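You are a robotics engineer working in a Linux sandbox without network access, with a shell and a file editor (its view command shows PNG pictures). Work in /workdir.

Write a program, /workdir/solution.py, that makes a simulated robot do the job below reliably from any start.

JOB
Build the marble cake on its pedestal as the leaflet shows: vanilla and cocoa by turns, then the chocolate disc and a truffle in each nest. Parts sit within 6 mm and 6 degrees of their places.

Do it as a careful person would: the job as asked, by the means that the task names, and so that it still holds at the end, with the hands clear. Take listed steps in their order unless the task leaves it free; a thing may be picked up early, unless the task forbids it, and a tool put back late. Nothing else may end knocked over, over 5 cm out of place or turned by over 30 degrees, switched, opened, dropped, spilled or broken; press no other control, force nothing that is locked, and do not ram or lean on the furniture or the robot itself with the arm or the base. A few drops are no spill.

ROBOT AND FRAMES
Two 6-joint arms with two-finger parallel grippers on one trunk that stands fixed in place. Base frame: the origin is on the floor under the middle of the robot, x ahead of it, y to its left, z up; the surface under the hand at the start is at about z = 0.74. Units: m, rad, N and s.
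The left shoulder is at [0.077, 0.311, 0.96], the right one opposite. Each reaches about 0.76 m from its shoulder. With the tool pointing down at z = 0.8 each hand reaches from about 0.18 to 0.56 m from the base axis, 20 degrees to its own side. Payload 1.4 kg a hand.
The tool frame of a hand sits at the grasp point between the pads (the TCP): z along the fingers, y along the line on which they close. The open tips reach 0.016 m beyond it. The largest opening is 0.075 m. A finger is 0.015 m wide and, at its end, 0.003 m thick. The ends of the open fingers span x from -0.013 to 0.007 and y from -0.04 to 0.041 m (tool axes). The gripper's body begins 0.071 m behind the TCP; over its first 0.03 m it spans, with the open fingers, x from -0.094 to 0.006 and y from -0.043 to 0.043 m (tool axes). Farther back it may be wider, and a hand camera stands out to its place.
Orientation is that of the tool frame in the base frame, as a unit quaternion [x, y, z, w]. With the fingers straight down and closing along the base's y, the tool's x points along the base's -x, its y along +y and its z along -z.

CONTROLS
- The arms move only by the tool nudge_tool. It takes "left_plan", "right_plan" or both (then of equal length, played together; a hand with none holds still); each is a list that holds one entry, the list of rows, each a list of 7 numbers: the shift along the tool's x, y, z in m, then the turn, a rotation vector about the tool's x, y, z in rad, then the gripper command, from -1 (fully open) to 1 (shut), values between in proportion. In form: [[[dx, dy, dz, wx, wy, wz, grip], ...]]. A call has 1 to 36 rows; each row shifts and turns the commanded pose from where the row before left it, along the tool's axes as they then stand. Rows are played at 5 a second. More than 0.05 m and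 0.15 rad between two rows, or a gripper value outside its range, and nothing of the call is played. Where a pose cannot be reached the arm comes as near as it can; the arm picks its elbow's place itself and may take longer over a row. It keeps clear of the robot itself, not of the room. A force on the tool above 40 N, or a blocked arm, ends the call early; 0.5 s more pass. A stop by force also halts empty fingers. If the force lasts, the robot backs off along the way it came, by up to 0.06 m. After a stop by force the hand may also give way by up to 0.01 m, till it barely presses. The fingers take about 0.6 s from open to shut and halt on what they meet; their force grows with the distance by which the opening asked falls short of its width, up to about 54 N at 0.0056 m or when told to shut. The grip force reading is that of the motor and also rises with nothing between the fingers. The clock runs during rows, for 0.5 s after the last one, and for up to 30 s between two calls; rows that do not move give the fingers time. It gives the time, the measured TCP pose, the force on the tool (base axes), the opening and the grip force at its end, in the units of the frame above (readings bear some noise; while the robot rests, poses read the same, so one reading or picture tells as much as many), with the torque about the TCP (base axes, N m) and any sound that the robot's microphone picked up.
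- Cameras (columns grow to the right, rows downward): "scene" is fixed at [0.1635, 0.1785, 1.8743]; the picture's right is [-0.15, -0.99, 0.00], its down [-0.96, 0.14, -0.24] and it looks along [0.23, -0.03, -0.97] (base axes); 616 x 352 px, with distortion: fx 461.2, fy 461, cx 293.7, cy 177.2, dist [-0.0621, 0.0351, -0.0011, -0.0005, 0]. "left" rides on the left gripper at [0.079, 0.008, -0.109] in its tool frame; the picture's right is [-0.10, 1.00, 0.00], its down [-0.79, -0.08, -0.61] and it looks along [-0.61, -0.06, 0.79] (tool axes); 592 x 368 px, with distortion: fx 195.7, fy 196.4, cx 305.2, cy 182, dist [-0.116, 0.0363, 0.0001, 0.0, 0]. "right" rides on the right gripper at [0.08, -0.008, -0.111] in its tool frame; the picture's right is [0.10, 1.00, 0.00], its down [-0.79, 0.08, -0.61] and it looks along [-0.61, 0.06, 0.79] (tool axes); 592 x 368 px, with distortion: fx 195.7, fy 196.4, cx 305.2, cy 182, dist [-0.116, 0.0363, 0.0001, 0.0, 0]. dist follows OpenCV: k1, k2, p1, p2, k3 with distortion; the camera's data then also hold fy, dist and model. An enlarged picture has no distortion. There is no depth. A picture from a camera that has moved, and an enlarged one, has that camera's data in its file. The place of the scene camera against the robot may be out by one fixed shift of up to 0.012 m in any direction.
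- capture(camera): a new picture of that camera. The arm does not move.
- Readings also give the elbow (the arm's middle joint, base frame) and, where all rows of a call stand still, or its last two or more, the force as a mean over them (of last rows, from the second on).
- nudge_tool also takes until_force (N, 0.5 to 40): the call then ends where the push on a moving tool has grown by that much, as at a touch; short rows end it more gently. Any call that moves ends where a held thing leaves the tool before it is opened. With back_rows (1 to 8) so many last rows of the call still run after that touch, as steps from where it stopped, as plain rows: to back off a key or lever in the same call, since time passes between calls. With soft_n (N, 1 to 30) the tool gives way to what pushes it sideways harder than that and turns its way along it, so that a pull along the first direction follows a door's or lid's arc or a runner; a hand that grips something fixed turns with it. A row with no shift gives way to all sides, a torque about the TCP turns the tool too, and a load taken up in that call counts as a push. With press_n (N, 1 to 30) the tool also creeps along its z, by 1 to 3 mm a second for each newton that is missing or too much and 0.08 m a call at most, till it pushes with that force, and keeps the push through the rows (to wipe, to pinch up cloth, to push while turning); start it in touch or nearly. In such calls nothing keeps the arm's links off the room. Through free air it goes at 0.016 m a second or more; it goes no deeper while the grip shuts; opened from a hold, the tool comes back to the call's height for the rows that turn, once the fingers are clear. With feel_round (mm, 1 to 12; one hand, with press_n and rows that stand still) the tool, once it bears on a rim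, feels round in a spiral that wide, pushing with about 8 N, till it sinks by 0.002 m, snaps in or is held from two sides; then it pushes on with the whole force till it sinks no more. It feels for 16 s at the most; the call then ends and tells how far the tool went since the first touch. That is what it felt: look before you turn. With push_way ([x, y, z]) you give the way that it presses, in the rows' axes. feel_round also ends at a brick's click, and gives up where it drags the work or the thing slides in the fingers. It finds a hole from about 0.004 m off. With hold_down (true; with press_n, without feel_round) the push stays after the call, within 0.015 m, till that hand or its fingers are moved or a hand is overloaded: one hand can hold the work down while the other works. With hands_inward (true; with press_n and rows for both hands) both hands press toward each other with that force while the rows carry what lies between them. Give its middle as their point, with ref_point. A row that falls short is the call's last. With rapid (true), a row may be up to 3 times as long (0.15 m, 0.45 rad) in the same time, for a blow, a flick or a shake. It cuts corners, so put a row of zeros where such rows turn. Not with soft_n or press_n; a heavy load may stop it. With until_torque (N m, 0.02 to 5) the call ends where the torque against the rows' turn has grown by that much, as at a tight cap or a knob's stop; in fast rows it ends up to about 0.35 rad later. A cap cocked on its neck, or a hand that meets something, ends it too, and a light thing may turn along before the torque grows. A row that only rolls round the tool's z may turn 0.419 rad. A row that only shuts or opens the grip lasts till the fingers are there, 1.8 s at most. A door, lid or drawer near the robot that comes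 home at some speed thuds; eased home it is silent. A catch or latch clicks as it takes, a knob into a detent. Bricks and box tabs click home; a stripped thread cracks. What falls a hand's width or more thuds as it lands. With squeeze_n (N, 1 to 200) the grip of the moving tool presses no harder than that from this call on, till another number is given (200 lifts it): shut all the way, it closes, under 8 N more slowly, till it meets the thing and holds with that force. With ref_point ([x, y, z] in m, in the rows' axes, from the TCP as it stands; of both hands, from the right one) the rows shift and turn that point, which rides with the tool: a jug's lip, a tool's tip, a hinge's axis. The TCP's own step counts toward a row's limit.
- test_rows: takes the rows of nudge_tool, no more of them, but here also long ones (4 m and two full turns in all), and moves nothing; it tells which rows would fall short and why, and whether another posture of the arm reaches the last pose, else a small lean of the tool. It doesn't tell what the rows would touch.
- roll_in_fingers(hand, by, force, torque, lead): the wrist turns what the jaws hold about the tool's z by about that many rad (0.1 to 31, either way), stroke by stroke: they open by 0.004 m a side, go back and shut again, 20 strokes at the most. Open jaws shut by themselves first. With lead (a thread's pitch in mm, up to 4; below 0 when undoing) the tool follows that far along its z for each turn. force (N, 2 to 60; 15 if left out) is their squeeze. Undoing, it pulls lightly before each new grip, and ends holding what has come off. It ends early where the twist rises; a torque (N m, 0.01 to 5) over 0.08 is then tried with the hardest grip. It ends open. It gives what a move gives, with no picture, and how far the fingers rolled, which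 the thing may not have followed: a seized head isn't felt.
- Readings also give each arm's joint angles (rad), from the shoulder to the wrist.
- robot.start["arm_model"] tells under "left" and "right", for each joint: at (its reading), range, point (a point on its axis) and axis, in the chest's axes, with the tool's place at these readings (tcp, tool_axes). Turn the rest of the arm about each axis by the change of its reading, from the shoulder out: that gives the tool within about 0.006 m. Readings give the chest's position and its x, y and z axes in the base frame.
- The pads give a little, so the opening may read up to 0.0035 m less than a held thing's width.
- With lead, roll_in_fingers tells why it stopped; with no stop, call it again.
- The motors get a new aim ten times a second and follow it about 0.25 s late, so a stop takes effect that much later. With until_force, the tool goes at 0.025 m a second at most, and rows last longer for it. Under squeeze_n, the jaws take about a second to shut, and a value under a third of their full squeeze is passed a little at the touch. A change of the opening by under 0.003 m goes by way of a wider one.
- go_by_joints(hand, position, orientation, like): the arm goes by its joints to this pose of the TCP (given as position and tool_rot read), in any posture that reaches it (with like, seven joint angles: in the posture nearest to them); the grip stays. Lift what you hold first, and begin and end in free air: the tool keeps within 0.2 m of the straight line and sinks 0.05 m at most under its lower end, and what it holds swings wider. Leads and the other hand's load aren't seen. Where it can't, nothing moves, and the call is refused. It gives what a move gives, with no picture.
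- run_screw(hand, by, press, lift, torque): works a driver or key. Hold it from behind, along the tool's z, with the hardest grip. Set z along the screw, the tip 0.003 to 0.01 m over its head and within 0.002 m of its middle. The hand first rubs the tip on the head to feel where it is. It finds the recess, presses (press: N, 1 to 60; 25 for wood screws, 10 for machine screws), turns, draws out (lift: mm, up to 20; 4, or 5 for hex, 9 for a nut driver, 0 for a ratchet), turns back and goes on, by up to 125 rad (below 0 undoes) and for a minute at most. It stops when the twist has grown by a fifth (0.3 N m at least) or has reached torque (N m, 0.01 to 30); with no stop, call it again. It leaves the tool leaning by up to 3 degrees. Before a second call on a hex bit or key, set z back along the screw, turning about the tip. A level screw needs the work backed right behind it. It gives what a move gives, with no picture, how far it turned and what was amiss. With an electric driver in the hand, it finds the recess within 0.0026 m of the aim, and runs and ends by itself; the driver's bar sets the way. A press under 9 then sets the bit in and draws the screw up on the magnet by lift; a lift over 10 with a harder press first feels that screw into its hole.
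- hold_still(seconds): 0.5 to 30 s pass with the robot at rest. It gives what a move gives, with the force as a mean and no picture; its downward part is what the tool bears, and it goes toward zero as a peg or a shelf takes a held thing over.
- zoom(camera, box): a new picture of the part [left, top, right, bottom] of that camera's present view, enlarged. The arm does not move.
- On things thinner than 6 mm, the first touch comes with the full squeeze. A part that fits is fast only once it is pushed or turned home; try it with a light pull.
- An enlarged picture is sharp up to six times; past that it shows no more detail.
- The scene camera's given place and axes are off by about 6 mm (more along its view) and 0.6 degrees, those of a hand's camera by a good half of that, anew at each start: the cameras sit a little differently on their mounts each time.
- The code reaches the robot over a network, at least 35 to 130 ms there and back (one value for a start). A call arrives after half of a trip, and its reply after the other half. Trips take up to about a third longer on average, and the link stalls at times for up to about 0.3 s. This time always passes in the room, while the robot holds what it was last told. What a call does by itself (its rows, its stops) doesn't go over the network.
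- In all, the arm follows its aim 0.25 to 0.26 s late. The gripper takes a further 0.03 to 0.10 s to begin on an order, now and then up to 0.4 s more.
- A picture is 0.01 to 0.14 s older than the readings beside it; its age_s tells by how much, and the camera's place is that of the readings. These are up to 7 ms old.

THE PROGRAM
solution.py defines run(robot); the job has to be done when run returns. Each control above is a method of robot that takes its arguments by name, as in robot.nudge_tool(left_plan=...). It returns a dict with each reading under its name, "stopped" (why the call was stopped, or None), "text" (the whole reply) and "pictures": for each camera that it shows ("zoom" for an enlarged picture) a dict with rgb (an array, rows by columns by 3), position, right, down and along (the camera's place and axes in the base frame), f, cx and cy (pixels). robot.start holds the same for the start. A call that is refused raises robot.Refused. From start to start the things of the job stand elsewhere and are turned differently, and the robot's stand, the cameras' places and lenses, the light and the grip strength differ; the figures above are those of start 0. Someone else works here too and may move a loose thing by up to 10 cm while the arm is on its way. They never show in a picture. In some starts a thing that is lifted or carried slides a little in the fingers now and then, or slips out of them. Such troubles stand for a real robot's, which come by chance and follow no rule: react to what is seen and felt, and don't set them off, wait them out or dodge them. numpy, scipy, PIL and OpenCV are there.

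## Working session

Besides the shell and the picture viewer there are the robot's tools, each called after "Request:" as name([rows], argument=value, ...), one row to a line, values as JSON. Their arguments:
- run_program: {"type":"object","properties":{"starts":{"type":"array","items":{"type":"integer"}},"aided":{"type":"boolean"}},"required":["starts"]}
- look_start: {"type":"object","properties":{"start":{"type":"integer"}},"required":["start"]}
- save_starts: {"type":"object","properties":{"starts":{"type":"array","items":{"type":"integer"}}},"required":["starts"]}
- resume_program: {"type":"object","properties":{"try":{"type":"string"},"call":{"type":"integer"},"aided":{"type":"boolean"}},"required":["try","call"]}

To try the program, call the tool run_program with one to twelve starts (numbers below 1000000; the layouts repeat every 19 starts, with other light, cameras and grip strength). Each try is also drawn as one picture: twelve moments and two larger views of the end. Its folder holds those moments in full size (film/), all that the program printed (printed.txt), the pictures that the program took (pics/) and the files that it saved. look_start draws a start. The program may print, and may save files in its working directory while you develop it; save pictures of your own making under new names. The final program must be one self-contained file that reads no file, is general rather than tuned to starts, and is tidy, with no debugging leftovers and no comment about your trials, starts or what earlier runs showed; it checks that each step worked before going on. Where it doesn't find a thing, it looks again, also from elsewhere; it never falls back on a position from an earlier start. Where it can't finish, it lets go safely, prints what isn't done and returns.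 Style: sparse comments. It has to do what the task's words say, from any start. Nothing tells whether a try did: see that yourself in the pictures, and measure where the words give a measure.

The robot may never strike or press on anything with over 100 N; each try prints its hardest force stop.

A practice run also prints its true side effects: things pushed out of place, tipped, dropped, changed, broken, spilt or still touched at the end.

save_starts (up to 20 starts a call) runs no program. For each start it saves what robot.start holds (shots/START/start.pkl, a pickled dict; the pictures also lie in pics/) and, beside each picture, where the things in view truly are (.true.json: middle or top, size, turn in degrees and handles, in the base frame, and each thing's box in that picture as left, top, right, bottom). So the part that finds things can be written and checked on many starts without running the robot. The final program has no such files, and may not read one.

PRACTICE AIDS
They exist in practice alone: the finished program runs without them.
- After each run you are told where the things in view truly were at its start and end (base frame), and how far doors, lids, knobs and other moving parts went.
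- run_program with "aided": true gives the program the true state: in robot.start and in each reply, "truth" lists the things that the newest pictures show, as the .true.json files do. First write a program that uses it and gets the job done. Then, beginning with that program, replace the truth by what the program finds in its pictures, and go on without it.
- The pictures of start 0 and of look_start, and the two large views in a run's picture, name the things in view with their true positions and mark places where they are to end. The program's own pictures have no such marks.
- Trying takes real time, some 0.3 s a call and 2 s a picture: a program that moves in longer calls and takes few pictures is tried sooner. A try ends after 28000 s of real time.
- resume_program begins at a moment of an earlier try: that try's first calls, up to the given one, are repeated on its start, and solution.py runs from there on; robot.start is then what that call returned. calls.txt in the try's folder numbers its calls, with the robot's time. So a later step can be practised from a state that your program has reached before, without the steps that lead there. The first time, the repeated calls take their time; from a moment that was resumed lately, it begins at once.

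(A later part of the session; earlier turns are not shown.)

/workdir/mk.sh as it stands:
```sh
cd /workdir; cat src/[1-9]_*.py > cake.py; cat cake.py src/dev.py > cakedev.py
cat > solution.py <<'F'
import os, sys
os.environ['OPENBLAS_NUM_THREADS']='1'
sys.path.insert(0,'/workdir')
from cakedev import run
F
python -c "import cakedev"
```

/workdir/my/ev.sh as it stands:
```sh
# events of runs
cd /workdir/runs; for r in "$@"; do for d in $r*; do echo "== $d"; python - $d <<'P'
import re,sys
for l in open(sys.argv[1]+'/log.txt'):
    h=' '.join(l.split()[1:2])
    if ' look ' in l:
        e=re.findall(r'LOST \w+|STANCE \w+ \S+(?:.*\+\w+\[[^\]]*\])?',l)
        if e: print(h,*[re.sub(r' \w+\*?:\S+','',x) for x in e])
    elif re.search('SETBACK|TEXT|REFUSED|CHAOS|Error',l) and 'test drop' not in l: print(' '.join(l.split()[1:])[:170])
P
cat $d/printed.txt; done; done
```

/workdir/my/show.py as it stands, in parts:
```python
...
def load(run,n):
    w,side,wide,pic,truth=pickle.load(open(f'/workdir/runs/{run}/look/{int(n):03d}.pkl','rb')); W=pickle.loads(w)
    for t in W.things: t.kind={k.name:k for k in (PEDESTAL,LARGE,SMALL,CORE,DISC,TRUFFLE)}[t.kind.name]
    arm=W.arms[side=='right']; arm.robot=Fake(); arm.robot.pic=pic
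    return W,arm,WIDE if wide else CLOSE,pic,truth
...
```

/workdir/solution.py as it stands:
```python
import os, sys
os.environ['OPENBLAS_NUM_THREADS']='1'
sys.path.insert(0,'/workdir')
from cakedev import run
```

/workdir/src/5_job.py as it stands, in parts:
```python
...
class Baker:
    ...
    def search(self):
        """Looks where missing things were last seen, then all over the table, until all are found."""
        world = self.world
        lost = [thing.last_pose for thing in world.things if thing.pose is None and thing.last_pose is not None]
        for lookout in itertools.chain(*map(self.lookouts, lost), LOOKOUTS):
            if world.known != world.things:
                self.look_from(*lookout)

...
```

Request:
run_program(starts=[111,103,108,70,74,76,77,78,80], aided=true)

```text
start 111: the program ran to its end; ended at 734 s after 508 calls; force stops 0; side effects: none; picture: runs/015_start111/film.png
truly, at the start (base frame, m): cake pedestal middle [0.434, 0.205, 0.76], turned -90.0 degrees; large vanilla ring middle [0.326, 0.558, 0.758], turned -90.0 degrees; small cocoa ring middle [0.309, 0.025, 0.758], turned -90.0 degrees; vanilla core middle [0.465, -0.292, 0.754], turned 144.0 degrees; large cocoa ring middle [0.326, 0.402, 0.758], turned -90.0 degrees; small vanilla ring middle [0.309, -0.095, 0.758], turned -90.0 degrees; cocoa core middle [0.458, -0.186, 0.758], turned 46.0 degrees; large vanilla ring middle [0.482, 0.558, 0.758], turned -90.0 degrees; small cocoa ring middle [0.429, 0.025, 0.758], turned -90.0 degrees; vanilla core middle [0.372, -0.324, 0.754], turned -84.0 degrees; marbled chocolate disc middle [0.482, 0.402, 0.761], turned -90.0 degrees; pink truffle middle [0.515, 0.039, 0.755], turned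 -31.0 degrees; pink truffle middle [0.522, -0.008, 0.755], turned -90.0 degrees; pink truffle middle [0.522, -0.063, 0.755], turned -90.0 degrees; pink truffle middle [0.522, -0.118, 0.755], turned -90.0 degrees; pink truffle middle [0.522, -0.173, 0.755], turned -90.0 degrees
truly, at the end (base frame, m): cake pedestal middle [0.434, 0.205, 0.76], turned -90.0 degrees; large vanilla ring middle [0.433, 0.205, 0.794], turned -146.0 degrees; small cocoa ring middle [0.435, 0.205, 0.794], turned -61.0 degrees; vanilla core middle [0.433, 0.206, 0.85], turned -141.0 degrees; large cocoa ring middle [0.433, 0.204, 0.822], turned -167.0 degrees; small vanilla ring middle [0.434, 0.205, 0.822], turned -44.0 degrees; cocoa core middle [0.433, 0.205, 0.822], turned 107.0 degrees; large vanilla ring middle [0.433, 0.205, 0.85], turned -135.0 degrees; small cocoa ring middle [0.432, 0.205, 0.85], turned -76.0 degrees; vanilla core middle [0.435, 0.206, 0.794], turned 8.0 degrees; marbled chocolate disc middle [0.434, 0.205, 0.881], turned -89.0 degrees; pink truffle middle [0.446, 0.248, 0.881], turned -32.0 degrees; pink truffle middle [0.397, 0.231, 0.881], turned -29.0 degrees; pink truffle middle [0.48, 0.207, 0.881], turned -30.0 degrees; pink truffle middle [0.398, 0.178, 0.881], turned -59.0 degrees; pink truffle middle [0.449, 0.162, 0.881], turned -47.0 degrees

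start 103: the program ran to its end; ended at 646 s after 486 calls; force stops 0; side effects: none; picture: runs/015_start103/film.png
truly, at the start (base frame, m): cake pedestal middle [0.361, 0.169, 0.76], turned -89.0 degrees; large vanilla ring middle [0.281, 0.536, 0.758], turned -93.0 degrees; small cocoa ring middle [0.259, -0.025, 0.758], turned -90.0 degrees; vanilla core middle [0.405, -0.135, 0.758], turned -86.0 degrees; large cocoa ring middle [0.273, 0.38, 0.758], turned -93.0 degrees; small vanilla ring middle [0.259, -0.145, 0.758], turned -90.0 degrees; cocoa core middle [0.255, -0.231, 0.758], turned -88.0 degrees; large vanilla ring middle [0.437, 0.528, 0.758], turned -93.0 degrees; small cocoa ring middle [0.379, -0.025, 0.758], turned -90.0 degrees; vanilla core middle [0.441, -0.307, 0.754], turned -39.0 degrees; marbled chocolate disc middle [0.429, 0.372, 0.761], turned -93.0 degrees; pink truffle middle [0.45, -0.009, 0.755], turned 17.0 degrees; pink truffle middle [0.472, -0.058, 0.755], turned -90.0 degrees; pink truffle middle [0.472, -0.113, 0.755], turned -90.0 degrees; pink truffle middle [0.472, -0.168, 0.755], turned -90.0 degrees; pink truffle middle [0.472, -0.223, 0.755], turned -90.0 degrees
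truly, at the end (base frame, m): cake pedestal middle [0.361, 0.169, 0.76], turned -89.0 degrees; large vanilla ring middle [0.36, 0.168, 0.794], turned -168.0 degrees; small cocoa ring middle [0.36, 0.169, 0.794], turned -46.0 degrees; vanilla core middle [0.361, 0.169, 0.794], turned -8.0 degrees; large cocoa ring middle [0.36, 0.17, 0.822], turned -155.0 degrees; small vanilla ring middle [0.361, 0.169, 0.822], turned -46.0 degrees; large vanilla ring middle [0.36, 0.169, 0.85], turned -154.0 degrees; small cocoa ring middle [0.36, 0.17, 0.85], turned -74.0 degrees; vanilla core middle [0.359, 0.171, 0.85], turned 38.0 degrees; marbled chocolate disc middle [0.361, 0.169, 0.881], turned -90.0 degrees; pink truffle middle [0.374, 0.213, 0.881], turned 32.0 degrees; pink truffle middle [0.323, 0.196, 0.881], turned -59.0 degrees; pink truffle middle [0.405, 0.17, 0.881], turned -31.0 degrees; pink truffle middle [0.322, 0.142, 0.881], turned -45.0 degrees; pink truffle middle [0.375, 0.125, 0.881], turned -28.0 degrees; large ring tray middle [0.355, 0.454, 0.745], turned -93.0 degrees

start 108: the program ran to its end; ended at 588 s after 442 calls; force stops 0; side effects: none; picture: runs/015_start108/film.png
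truly, at the start (base frame, m): cake pedestal middle [0.419, 0.273, 0.76], turned -92.0 degrees; large vanilla ring middle [0.325, 0.628, 0.758], turned -94.0 degrees; small cocoa ring middle [0.309, 0.075, 0.758], turned -90.0 degrees; vanilla core middle [0.454, -0.037, 0.758], turned -104.0 degrees; large cocoa ring middle [0.313, 0.473, 0.758], turned -94.0 degrees; small vanilla ring middle [0.309, -0.045, 0.758], turned -90.0 degrees; cocoa core middle [0.401, -0.118, 0.758], turned -75.0 degrees; large vanilla ring middle [0.48, 0.616, 0.758], turned -94.0 degrees; small cocoa ring middle [0.429, 0.075, 0.758], turned -90.0 degrees; vanilla core middle [0.455, -0.274, 0.754], turned -58.0 degrees; marbled chocolate disc middle [0.468, 0.461, 0.761], turned -94.0 degrees; pink truffle middle [0.513, 0.081, 0.755], turned 170.0 degrees; pink truffle middle [0.509, 0.03, 0.755], turned -111.0 degrees; pink truffle middle [0.527, -0.022, 0.755], turned 8.0 degrees; pink truffle middle [0.51, -0.07, 0.755], turned -164.0 degrees; pink truffle middle [0.518, -0.138, 0.755], turned 145.0 degrees
truly, at the end (base frame, m): cake pedestal middle [0.419, 0.273, 0.76], turned -92.0 degrees; large vanilla ring middle [0.417, 0.272, 0.794], turned 176.0 degrees; small cocoa ring middle [0.418, 0.273, 0.794], turned -45.0 degrees; vanilla core middle [0.419, 0.272, 0.794], turned -75.0 degrees; large cocoa ring middle [0.418, 0.271, 0.822], turned -155.0 degrees; small vanilla ring middle [0.418, 0.272, 0.822], turned -9.0 degrees; cocoa core middle [0.418, 0.273, 0.822], turned -27.0 degrees; large vanilla ring middle [0.418, 0.272, 0.85], turned -153.0 degrees; small cocoa ring middle [0.418, 0.274, 0.85], turned -60.0 degrees; vanilla core middle [0.418, 0.275, 0.85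], turned 34.0 degrees; marbled chocolate disc middle [0.419, 0.273, 0.881], turned -89.0 degrees; pink truffle middle [0.432, 0.316, 0.881], turned -176.0 degrees; pink truffle middle [0.381, 0.299, 0.881], turned -96.0 degrees; pink truffle middle [0.466, 0.274, 0.881], turned 82.0 degrees; pink truffle middle [0.381, 0.245, 0.881], turned -136.0 degrees; pink truffle middle [0.433, 0.229, 0.881], turned 144.0 degrees

start 70: the program ran to its end; ended at 619 s after 458 calls; force stops 0; side effects: none; picture: runs/015_start70/film.png
truly, at the start (base frame, m): cake pedestal middle [0.419, 0.273, 0.76], turned -92.0 degrees; large vanilla ring middle [0.325, 0.628, 0.758], turned -94.0 degrees; small cocoa ring middle [0.309, 0.075, 0.758], turned -90.0 degrees; vanilla core middle [0.454, -0.037, 0.758], turned -104.0 degrees; large cocoa ring middle [0.313, 0.473, 0.758], turned -94.0 degrees; small vanilla ring middle [0.309, -0.045, 0.758], turned -90.0 degrees; cocoa core middle [0.401, -0.118, 0.758], turned -75.0 degrees; large vanilla ring middle [0.48, 0.616, 0.758], turned -94.0 degrees; small cocoa ring middle [0.429, 0.075, 0.758], turned -90.0 degrees; vanilla core middle [0.455, -0.274, 0.754], turned -58.0 degrees; marbled chocolate disc middle [0.468, 0.461, 0.761], turned -94.0 degrees; pink truffle middle [0.513, 0.081, 0.755], turned 170.0 degrees; pink truffle middle [0.509, 0.03, 0.755], turned -111.0 degrees; pink truffle middle [0.527, -0.022, 0.755], turned 8.0 degrees; pink truffle middle [0.51, -0.07, 0.755], turned -164.0 degrees; pink truffle middle [0.518, -0.138, 0.755], turned 145.0 degrees
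truly, at the end (base frame, m): cake pedestal middle [0.419, 0.273, 0.76], turned -92.0 degrees; large vanilla ring middle [0.419, 0.272, 0.794], turned 156.0 degrees; small cocoa ring middle [0.418, 0.272, 0.794], turned -47.0 degrees; vanilla core middle [0.419, 0.272, 0.794], turned -75.0 degrees; large cocoa ring middle [0.419, 0.272, 0.822], turned -154.0 degrees; small vanilla ring middle [0.419, 0.272, 0.822], turned -46.0 degrees; cocoa core middle [0.418, 0.271, 0.822], turned -33.0 degrees; large vanilla ring middle [0.419, 0.273, 0.85], turned -154.0 degrees; small cocoa ring middle [0.419, 0.272, 0.85], turned -61.0 degrees; vanilla core middle [0.42, 0.272, 0.85], turned 32.0 degrees; marbled chocolate disc middle [0.418, 0.273, 0.881], turned -89.0 degrees; pink truffle middle [0.431, 0.317, 0.881], turned -175.0 degrees; pink truffle middle [0.38, 0.3, 0.881], turned -96.0 degrees; pink truffle middle [0.464, 0.274, 0.881], turned 83.0 degrees; pink truffle middle [0.381, 0.245, 0.881], turned -149.0 degrees; pink truffle middle [0.432, 0.23, 0.881], turned 148.0 degrees

start 74: the program ran to its end; ended at 666 s after 491 calls; force stops 0; side effects: none; picture: runs/015_start74/film.png
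truly, at the start (base frame, m): cake pedestal middle [0.367, 0.158, 0.76], turned -92.0 degrees; large vanilla ring middle [0.283, 0.511, 0.758], turned -90.0 degrees; small cocoa ring middle [0.259, -0.025, 0.758], turned -90.0 degrees; vanilla core middle [0.355, -0.348, 0.754], turned -97.0 degrees; large cocoa ring middle [0.284, 0.355, 0.758], turned -90.0 degrees; small vanilla ring middle [0.259, -0.145, 0.758], turned -90.0 degrees; cocoa core middle [0.279, -0.307, 0.754], turned -130.0 degrees; large vanilla ring middle [0.439, 0.512, 0.758], turned -90.0 degrees; small cocoa ring middle [0.379, -0.025, 0.758], turned -90.0 degrees; vanilla core middle [0.409, -0.115, 0.758], turned 160.0 degrees; marbled chocolate disc middle [0.44, 0.356, 0.761], turned -90.0 degrees; pink truffle middle [0.472, -0.003, 0.755], turned -90.0 degrees; pink truffle middle [0.494, -0.073, 0.755], turned 81.0 degrees; pink truffle middle [0.472, -0.113, 0.755], turned -90.0 degrees; pink truffle middle [0.472, -0.168, 0.755], turned -90.0 degrees; pink truffle middle [0.472, -0.223, 0.755], turned -90.0 degrees
truly, at the end (base frame, m): cake pedestal middle [0.367, 0.157, 0.76], turned -92.0 degrees; large vanilla ring middle [0.367, 0.156, 0.794], turned -151.0 degrees; small cocoa ring middle [0.367, 0.156, 0.794], turned -60.0 degrees; large cocoa ring middle [0.367, 0.157, 0.822], turned -163.0 degrees; small vanilla ring middle [0.367, 0.156, 0.822], turned -43.0 degrees; large vanilla ring middle [0.366, 0.157, 0.85], turned -148.0 degrees; small cocoa ring middle [0.366, 0.158, 0.85], turned -71.0 degrees; vanilla core middle [0.366, 0.156, 0.794], turned -143.0 degrees; marbled chocolate disc middle [0.368, 0.157, 0.881], turned -90.0 degrees; pink truffle middle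 [0.382, 0.2, 0.881], turned -90.0 degrees; pink truffle middle [0.331, 0.184, 0.881], turned 125.0 degrees; pink truffle middle [0.413, 0.158, 0.881], turned -14.0 degrees; pink truffle middle [0.331, 0.129, 0.881], turned -45.0 degrees; pink truffle middle [0.381, 0.113, 0.881], turned -15.0 degrees; large ring tray middle [0.362, 0.434, 0.745], turned -90.0 degrees; small ring tray middle [0.354, -0.113, 0.745], turned -90.0 degrees

start 76: the program ran to its end; ended at 610 s after 450 calls; force stops 0; side effects: none; picture: runs/015_start76/film.png
truly, at the start (base frame, m): cake pedestal middle [0.411, 0.264, 0.76], turned -86.0 degrees; large vanilla ring middle [0.327, 0.619, 0.758], turned -88.0 degrees; small cocoa ring middle [0.309, 0.075, 0.758], turned -90.0 degrees; vanilla core middle [0.426, -0.028, 0.758], turned -90.0 degrees; large cocoa ring middle [0.332, 0.463, 0.758], turned -88.0 degrees; small vanilla ring middle [0.325, -0.112, 0.758], turned -21.0 degrees; cocoa core middle [0.505, -0.257, 0.754], turned 73.0 degrees; large vanilla ring middle [0.482, 0.624, 0.758], turned -88.0 degrees; small cocoa ring middle [0.429, 0.075, 0.758], turned -90.0 degrees; vanilla core middle [0.391, -0.219, 0.754], turned -15.0 degrees; marbled chocolate disc middle [0.488, 0.468, 0.761], turned -88.0 degrees; pink truffle middle [0.515, 0.08, 0.755], turned -76.0 degrees; pink truffle middle [0.522, 0.042, 0.755], turned -90.0 degrees; pink truffle middle [0.522, -0.013, 0.755], turned -90.0 degrees; pink truffle middle [0.497, -0.067, 0.755], turned 140.0 degrees; pink truffle middle [0.503, -0.148, 0.755], turned 176.0 degrees
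truly, at the end (base frame, m): cake pedestal middle [0.411, 0.264, 0.76], turned -86.0 degrees; large vanilla ring middle [0.411, 0.264, 0.794], turned -164.0 degrees; small cocoa ring middle [0.411, 0.264, 0.794], turned -46.0 degrees; vanilla core middle [0.412, 0.265, 0.794], turned -61.0 degrees; large cocoa ring middle [0.411, 0.263, 0.822], turned -148.0 degrees; small vanilla ring middle [0.412, 0.264, 0.822], turned 52.0 degrees; cocoa core middle [0.411, 0.264, 0.822], turned 165.0 degrees; large vanilla ring middle [0.411, 0.264, 0.85], turned -148.0 degrees; small cocoa ring middle [0.411, 0.263, 0.85], turned -62.0 degrees; vanilla core middle [0.411, 0.262, 0.85], turned 48.0 degrees; marbled chocolate disc middle [0.411, 0.264, 0.881], turned -91.0 degrees; pink truffle middle [0.425, 0.308, 0.881], turned 0.0 degrees; pink truffle middle [0.375, 0.292, 0.881], turned -74.0 degrees; pink truffle middle [0.456, 0.263, 0.881], turned -13.0 degrees; pink truffle middle [0.374, 0.237, 0.881], turned 168.0 degrees; pink truffle middle [0.424, 0.221, 0.881], turned -144.0 degrees

start 77: the program ran to its end; ended at 780 s after 553 calls; force stops 0; side effects: none; picture: runs/015_start77/film.png
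truly, at the start (base frame, m): cake pedestal middle [0.484, 0.205, 0.76], turned -90.0 degrees; large vanilla ring middle [0.36, 0.572, 0.758], turned -91.0 degrees; small cocoa ring middle [0.359, 0.025, 0.758], turned -90.0 degrees; vanilla core middle [0.342, 0.177, 0.754], turned 91.0 degrees; large cocoa ring middle [0.356, 0.416, 0.758], turned -91.0 degrees; small vanilla ring middle [0.346, -0.294, 0.754], turned -87.0 degrees; cocoa core middle [0.42, -0.091, 0.758], turned 94.0 degrees; large vanilla ring middle [0.516, 0.569, 0.758], turned -91.0 degrees; small cocoa ring middle [0.479, 0.025, 0.758], turned -90.0 degrees; vanilla core middle [0.515, -0.247, 0.754], turned -28.0 degrees; marbled chocolate disc middle [0.512, 0.413, 0.761], turned -91.0 degrees; pink truffle middle [0.554, 0.039, 0.755], turned 17.0 degrees; pink truffle middle [0.572, -0.008, 0.755], turned -90.0 degrees; pink truffle middle [0.572, -0.063, 0.755], turned -90.0 degrees; pink truffle middle [0.572, -0.118, 0.755], turned -90.0 degrees; pink truffle middle [0.572, -0.173, 0.755], turned -90.0 degrees
truly, at the end (base frame, m): cake pedestal middle [0.484, 0.205, 0.76], turned -90.0 degrees; large vanilla ring middle [0.484, 0.203, 0.794], turned -138.0 degrees; small cocoa ring middle [0.485, 0.204, 0.794], turned -61.0 degrees; vanilla core middle [0.485, 0.205, 0.794], turned 107.0 degrees; large cocoa ring middle [0.484, 0.204, 0.822], turned -138.0 degrees; small vanilla ring middle [0.484, 0.203, 0.822], turned -13.0 degrees; cocoa core middle [0.483, 0.205, 0.822], turned 123.0 degrees; large vanilla ring middle [0.483, 0.205, 0.85], turned -123.0 degrees; small cocoa ring middle [0.483, 0.205, 0.85], turned -60.0 degrees; vanilla core middle [0.484, 0.204, 0.85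], turned 48.0 degrees; marbled chocolate disc middle [0.485, 0.205, 0.881], turned -90.0 degrees; pink truffle middle [0.5, 0.249, 0.881], turned 47.0 degrees; pink truffle middle [0.448, 0.233, 0.881], turned -61.0 degrees; pink truffle middle [0.53, 0.206, 0.881], turned -76.0 degrees; pink truffle middle [0.447, 0.178, 0.881], turned -102.0 degrees; pink truffle middle [0.499, 0.161, 0.881], turned -44.0 degrees

start 78: the program ran to its end; ended at 707 s after 548 calls; force stops 0; side effects: none; picture: runs/015_start78/film.png
truly, at the start (base frame, m): cake pedestal middle [0.427, 0.167, 0.76], turned -93.0 degrees; large vanilla ring middle [0.306, 0.518, 0.758], turned -90.0 degrees; small cocoa ring middle [0.309, -0.025, 0.758], turned -90.0 degrees; vanilla core middle [0.273, 0.156, 0.754], turned -131.0 degrees; large cocoa ring middle [0.307, 0.362, 0.758], turned -90.0 degrees; small vanilla ring middle [0.309, -0.145, 0.758], turned -90.0 degrees; cocoa core middle [0.486, -0.335, 0.754], turned 42.0 degrees; large vanilla ring middle [0.462, 0.519, 0.758], turned -90.0 degrees; small cocoa ring middle [0.427, -0.103, 0.758], turned 113.0 degrees; vanilla core middle [0.287, -0.296, 0.754], turned -78.0 degrees; marbled chocolate disc middle [0.463, 0.363, 0.761], turned -90.0 degrees; pink truffle middle [0.522, -0.003, 0.755], turned -90.0 degrees; pink truffle middle [0.522, -0.058, 0.755], turned -90.0 degrees; pink truffle middle [0.522, -0.113, 0.755], turned -90.0 degrees; pink truffle middle [0.522, -0.168, 0.755], turned -90.0 degrees; pink truffle middle [0.532, -0.206, 0.755], turned -93.0 degrees
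truly, at the end (base frame, m): cake pedestal middle [0.427, 0.167, 0.76], turned -93.0 degrees; large vanilla ring middle [0.427, 0.166, 0.794], turned -150.0 degrees; small cocoa ring middle [0.427, 0.167, 0.794], turned -74.0 degrees; vanilla core middle [0.427, 0.167, 0.794], turned -86.0 degrees; large cocoa ring middle [0.427, 0.166, 0.822], turned -165.0 degrees; small vanilla ring middle [0.427, 0.168, 0.822], turned -58.0 degrees; cocoa core middle [0.428, 0.167, 0.822], turned 131.0 degrees; large vanilla ring middle [0.427, 0.167, 0.85], turned -151.0 degrees; small cocoa ring middle [0.427, 0.167, 0.85], turned 113.0 degrees; vanilla core middle [0.426, 0.166, 0.85], turned -61.0 degrees; marbled chocolate disc middle [0.426, 0.165, 0.881], turned -159.0 degrees; pink truffle middle [0.439, 0.209, 0.881], turned -29.0 degrees; pink truffle middle [0.388, 0.191, 0.881], turned -57.0 degrees; pink truffle middle [0.473, 0.166, 0.881], turned -30.0 degrees; pink truffle middle [0.39, 0.136, 0.881], turned -120.0 degrees; pink truffle middle [0.443, 0.121, 0.881], turned -49.0 degrees

start 80: the program ran to its end; ended at 783 s after 547 calls; force stops 0; side effects: none; picture: runs/015_start80/film.png
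truly, at the start (base frame, m): cake pedestal middle [0.443, 0.175, 0.76], turned -87.0 degrees; large vanilla ring middle [0.387, 0.524, 0.758], turned -90.0 degrees; small cocoa ring middle [0.359, -0.025, 0.758], turned -90.0 degrees; vanilla core middle [0.404, -0.33, 0.754], turned -177.0 degrees; large cocoa ring middle [0.386, 0.368, 0.758], turned -90.0 degrees; small vanilla ring middle [0.359, -0.145, 0.758], turned -90.0 degrees; cocoa core middle [0.546, -0.361, 0.754], turned -126.0 degrees; large vanilla ring middle [0.543, 0.523, 0.758], turned -90.0 degrees; small cocoa ring middle [0.479, -0.025, 0.758], turned -90.0 degrees; vanilla core middle [0.377, -0.238, 0.758], turned -31.0 degrees; marbled chocolate disc middle [0.542, 0.367, 0.761], turned -90.0 degrees; pink truffle middle [0.572, -0.003, 0.755], turned -90.0 degrees; pink truffle middle [0.572, -0.058, 0.755], turned -90.0 degrees; pink truffle middle [0.572, -0.113, 0.755], turned -90.0 degrees; pink truffle middle [0.572, -0.168, 0.755], turned -90.0 degrees; pink truffle middle [0.58, -0.277, 0.751], turned 127.0 degrees
truly, at the end (base frame, m): cake pedestal middle [0.443, 0.175, 0.76], turned -87.0 degrees; large vanilla ring middle [0.442, 0.176, 0.794], turned -149.0 degrees; small cocoa ring middle [0.443, 0.176, 0.794], turned -73.0 degrees; vanilla core middle [0.443, 0.174, 0.85], turned -73.0 degrees; large cocoa ring middle [0.442, 0.175, 0.822], turned -120.0 degrees; small vanilla ring middle [0.443, 0.175, 0.822], turned -76.0 degrees; cocoa core middle [0.444, 0.175, 0.822], turned -36.0 degrees; large vanilla ring middle [0.442, 0.175, 0.85], turned -165.0 degrees; small cocoa ring middle [0.443, 0.174, 0.85], turned -73.0 degrees; vanilla core middle [0.443,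 0.175, 0.794], turned 27.0 degrees; marbled chocolate disc middle [0.444, 0.174, 0.881], turned -163.0 degrees; pink truffle middle [0.46, 0.217, 0.881], turned -78.0 degrees; pink truffle middle [0.407, 0.202, 0.881], turned -63.0 degrees; pink truffle middle [0.49, 0.172, 0.881], turned -45.0 degrees; pink truffle middle [0.405, 0.149, 0.881], turned -90.0 degrees; pink truffle middle [0.457, 0.13, 0.881], turned -169.0 degrees
```

```bash
cd /workdir && cp cake.py solution.py; sh my/ev.sh 015 | grep -v TEXT | cut -c1-130; python my/off.py 015
```

```text
== 015_start103
#67 STANCE cv8 -1.00>0.00
== 015_start108
== 015_start111
#36 SETBACK the left arm stopped: stopped in row 1 (left hand): the held thing left the tool; the commanded pose is now the measur
#42 STANCE Lv4 -1.00>0.00 +Lv4[316.7 551.7 742.9]
== 015_start70
== 015_start74
#69 STANCE cv8 -1.00>0.00
== 015_start76
== 015_start77
== 015_start78
== 015_start80
#255 STANCE cv10 -1.00>0.00
```

View /workdir/my/a.png

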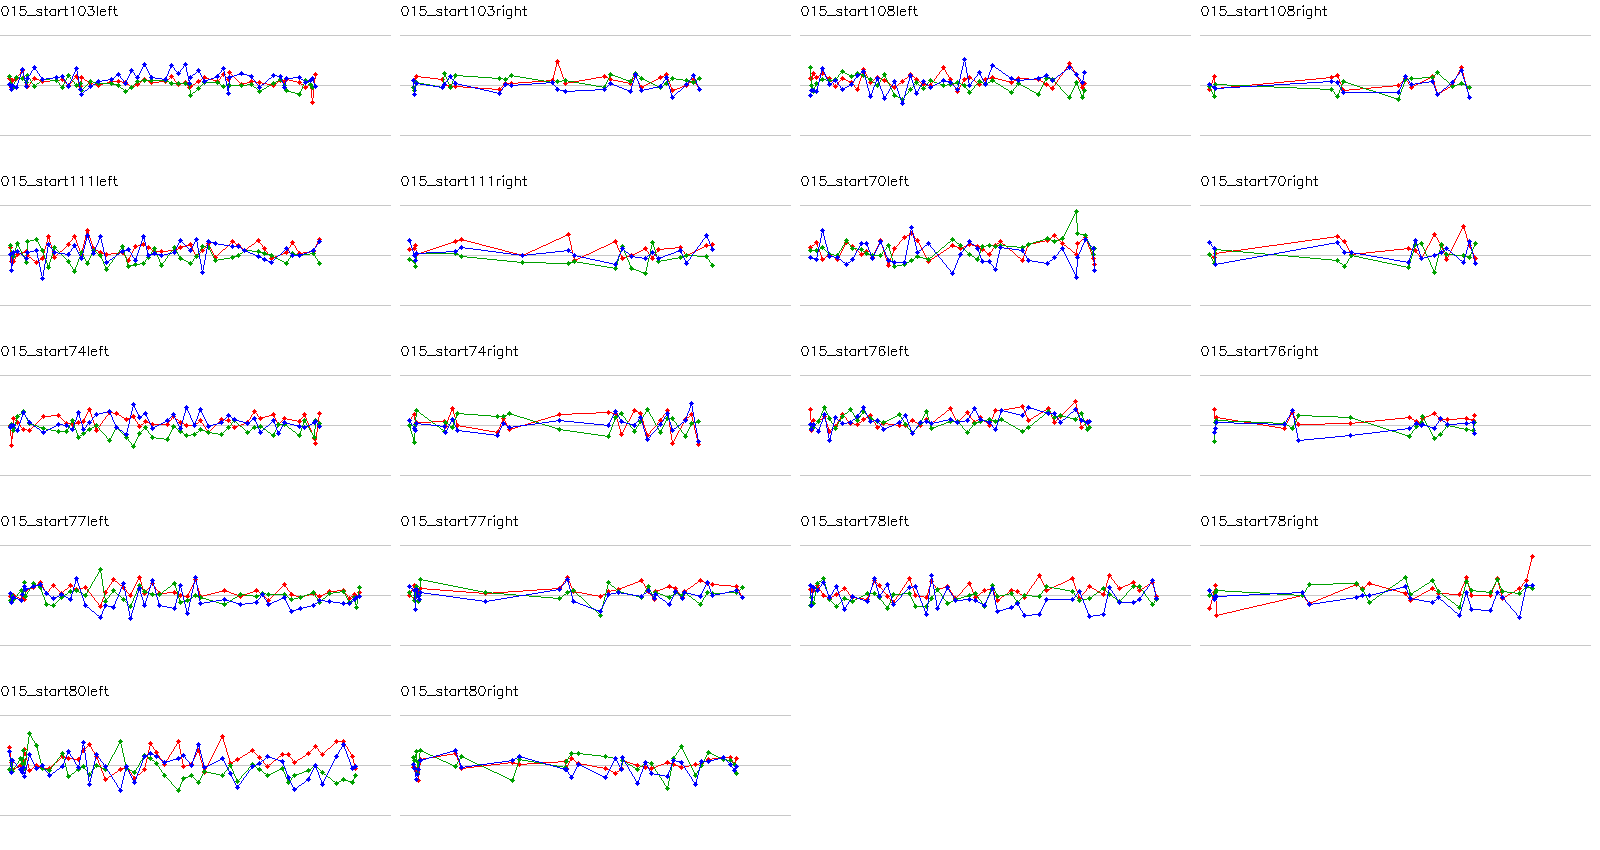

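```bash
cd /workdir && grep -B14 "PLACED D1" runs/015_start78/log.txt | sed 's/  */ /g' | cut -c1-190; python - <<'E'
import re,glob,numpy as np
Y=[]
for f in glob.glob('/workdir/runs/01[25]*/log.txt'):
    for l in open(f):
        m=re.search(r'adj \[(.*?)\] -> \[(.*?)\]',l)
        if m: Y.append(float(m[2].split()[5]))
Y=abs(np.array(Y)); print(len(Y),[(t,round((Y>t).mean(),3)) for t in (20,30,35,40,60)])
E
```

```text
 368.1 #291 adj [-0.5 -0.5 4.5 9.6 0. -0.3] -> [ 1.2 -0.3 2.2 11. -1.2 -6.3] want [ 0. 14. -4. -7. 0. -7.] miss [-0.9 -4.6 -2.5 2.9 0.7 1.8] lead [ 2. 26. 20. -29. 3. 5.] [ 2. 25. -9. -29. 1
 369.1 #292 adj [ 1.2 -0.3 2.2 11. -1.2 -6.3] -> [ 0.9 -0.1 0.8 10. 0.5 -8. ] want [0. 6. 0. 0. 0. 0.] miss [ 0.9 -2.4 0.4 -2.3 -0.8 -2.5] lead [ 2. 25. -9. -29. 1. -15.] [ 1. 23. -0. -12. 1
 371.2 #293 gap 0 0.0262 14.5
 372.8 #294 glide [-1.7 -1.1 -0.9 1.3 4.5 -0.4] open 0.0262
 372.8 #295 look l W 0.0s [-0. 0. 0. 0. -0. 0.] hold [-0.2 -0.1 -0.1 4.3 -0.3 2.7] H:.97/.97/218
 372.8 #295 PLACE left [417.2 163.5 863.4]
 376.9 #296 travel l [414.8 164.3 910.5] err [-1.3 -3.4 -4.1 -3.4 11.2 21.5] q [-0.38, 0.53, 1.19, -1.85, 0.01, -0.01] open 0.0262
 376.9 #297 look l W 0.1s [-0.1 0.1 0.1 -0.2 -0.1 -0.4] hold [ 0.1 0. 0. 0.2 -0.4 -0.3] H:.86/.86/217 P0:.88/.87/72 Lv2:.95/.95/20 Lc3:.65/.65/17 Lv4:.84/.84/25 t11:1.00/1.00/32 t12:1.00/1.0
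 378.6 #298 adj [-1.5 -2.9 12.6 -4.6 12. 23.3] -> [ 0.3 -0.6 -2.5 6.7 9.2 -4.9] want [ 0. 6. 41. -51. 10. -26.] miss [-1. 9.2 -3.9 -0.2 -1.2 -2.6] lead [ -2. 9. 26. -27. -8. -8.] [ 0. 11. 26
 378.6 #299 look l W 0.1s [-0. -0. 0.1 -0. -0.1 0.2] hold [-0. -0. -0. 0.2 -2.1 -0.1] H:.88/.88/218 P0:.82/.82/76 Lv2:.90/.90/20 Lc3:.71/.71/17 Lv4:.79/.79/19 t11:1.00/1.00/62 t12:1.00/1.00/
 378.6 #300 look l W 0.1s [ 0. -0. 0.1 -0.2 -0.2 -0.2] hold [-0. 0. -0. 0.3 -0.9 -0.1] H:.90/.90/219 P0:.82/.82/77 Lv2:.90/.90/20 Lc3:.65/.65/17 Lv4:.86/.86/21 t11:1.00/1.00/61 t12:1.00/1.00
 380.2 #301 gap 0.035 0.035 0.1
 382.2 #302 glide [ 1.1 0.1 1.2 -3.5 -0.2 -3.3] open 0.035
 382.2 #303 look l W 0.1s [ 0.2 -0. -0.2 -0.4 -0.7 0.4] P0:.87/.87/77 D1:.81/.80/247 Lv2:.84/.84/19 Lc3:.00/.00/12 Lv4:.33/.33/15 t11:1.00/1.00/80 t12:1.00/1.00/84 t13:1.00/1.00/65 t14:1.00/
 382.2 #303 PLACED D1 (array([ 1.2, -0.7, 0.4]), 3)
3623 [(20, np.float64(0.104)), (30, np.float64(0.027)), (35, np.float64(0.015)), (40, np.float64(0.009)), (60, np.float64(0.001))]
```

Request:
look_start(start=100)

```text
time: 0.0
left_position: [0.296, 0.4024, 0.972]
left_tool_rot: [-0.008, 1.0, 0.005, -0.011]
left_force: [-0.5, 0.6, -1.0]
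left_ft_torque: [0.0, 0.03, -0.01]
left_opening: 0.0751
left_grip_force: 0.1
left_joint angles: [-0.342, 0.117, 0.0, 1.738, 1.306, 1.588, -0.326]
left_elbow: [0.1051, 0.315, 1.2201]
right_position: [0.3097, -0.2442, 0.9746]
right_tool_rot: [-0.005, 1.0, 0.007, 0.002]
right_force: [-0.7, -0.4, 0.5]
right_ft_torque: [0.05, 0.01, 0.0]
right_opening: 0.0749
right_grip_force: 0.0
right_joint angles: [0.182, 0.096, 0.0, 1.745, 1.293, 1.559, 0.171]
right_elbow: [0.1046, -0.2951, 1.2224]
chest position: [0.0, 0.0001, 0.9601]
chest axes: [[1.0, 0.0004, 0.0], [-0.0004, 1.0, 0.0], [0.0, 0.0, 1.0]]
pictures: runs/016_start100/pics/000_scene.png, runs/016_start100/pics/000_right.png, runs/016_start100/pics/000_left.png
```

```bash
cd /workdir && ls runs/016_start100/pics; python -c "
import cv2
im=cv2.imread('runs/016_start100/pics/000_scene.png'); print(im.shape); cv2.imwrite('my/a.png',cv2.resize(im,None,fx=2.4*616/im.shape[1],fy=2.4*616/im.shape[1],interpolation=cv2.INTER_CUBIC))"; python - <<'E'
import json,glob
f=sorted(glob.glob('/workdir/shots/5/pics/*scene*.true.json')); print(f)
for t in json.load(open(f[0])):
    print(str(t)[:330]) if any(k in str(t) for k in ('disc','pedestal','place','leaf')) else None
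E
```

```text
000_left.json
000_left.png
000_right.json
000_right.png
000_scene.json
000_scene.png
(352, 616, 3)
['/workdir/shots/5/pics/000_scene.true.json']
```

View /workdir/my/a.png

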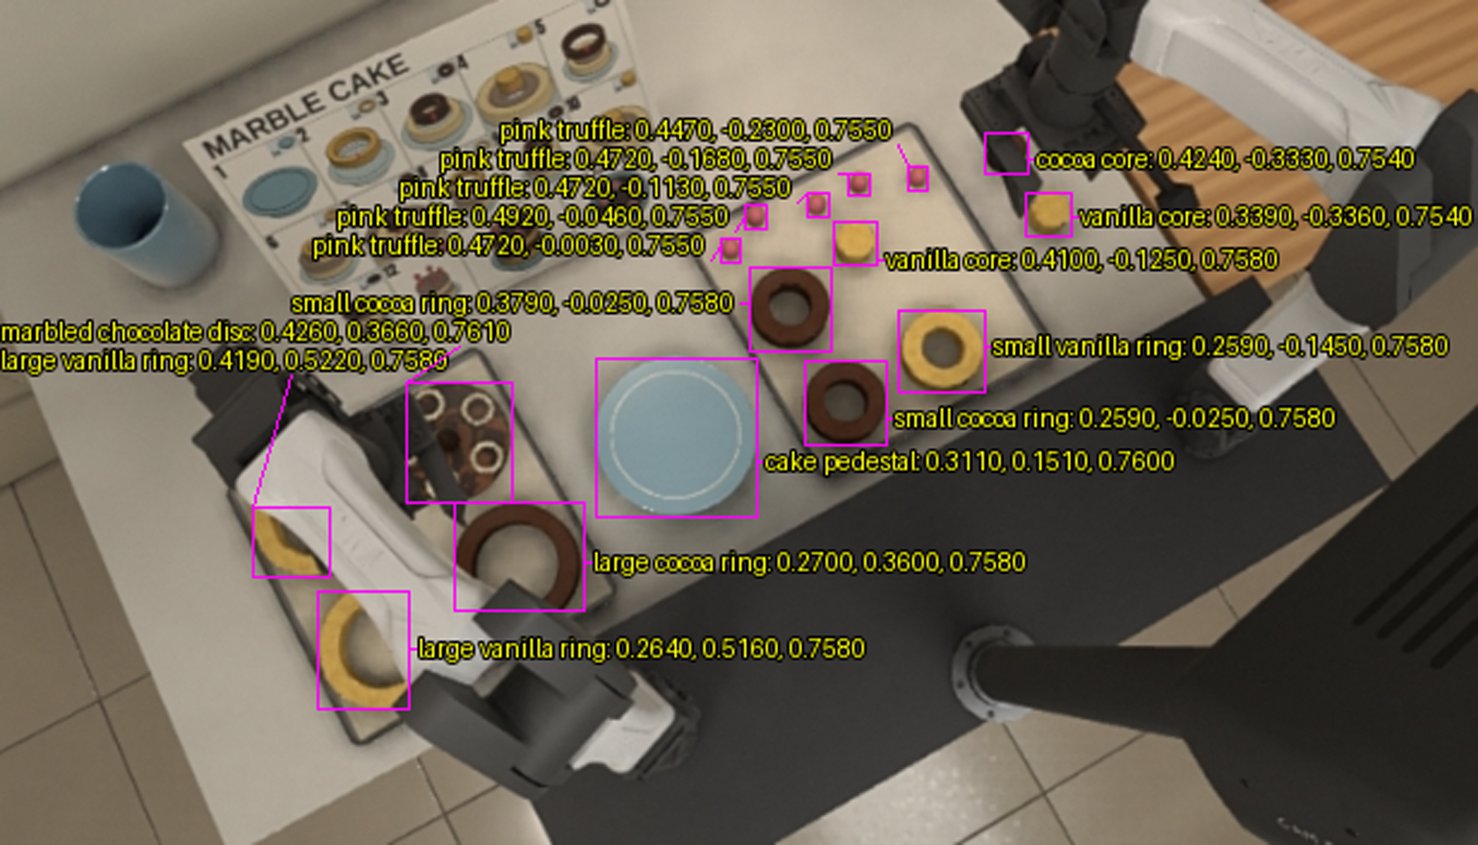

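```bash
cd /workdir && sh mk.sh && echo "dict(L=.45,s=.45,c=.35,D=.6,t=.2,seed=3)" > my/chaos.txt
```

```text
(no output)
```

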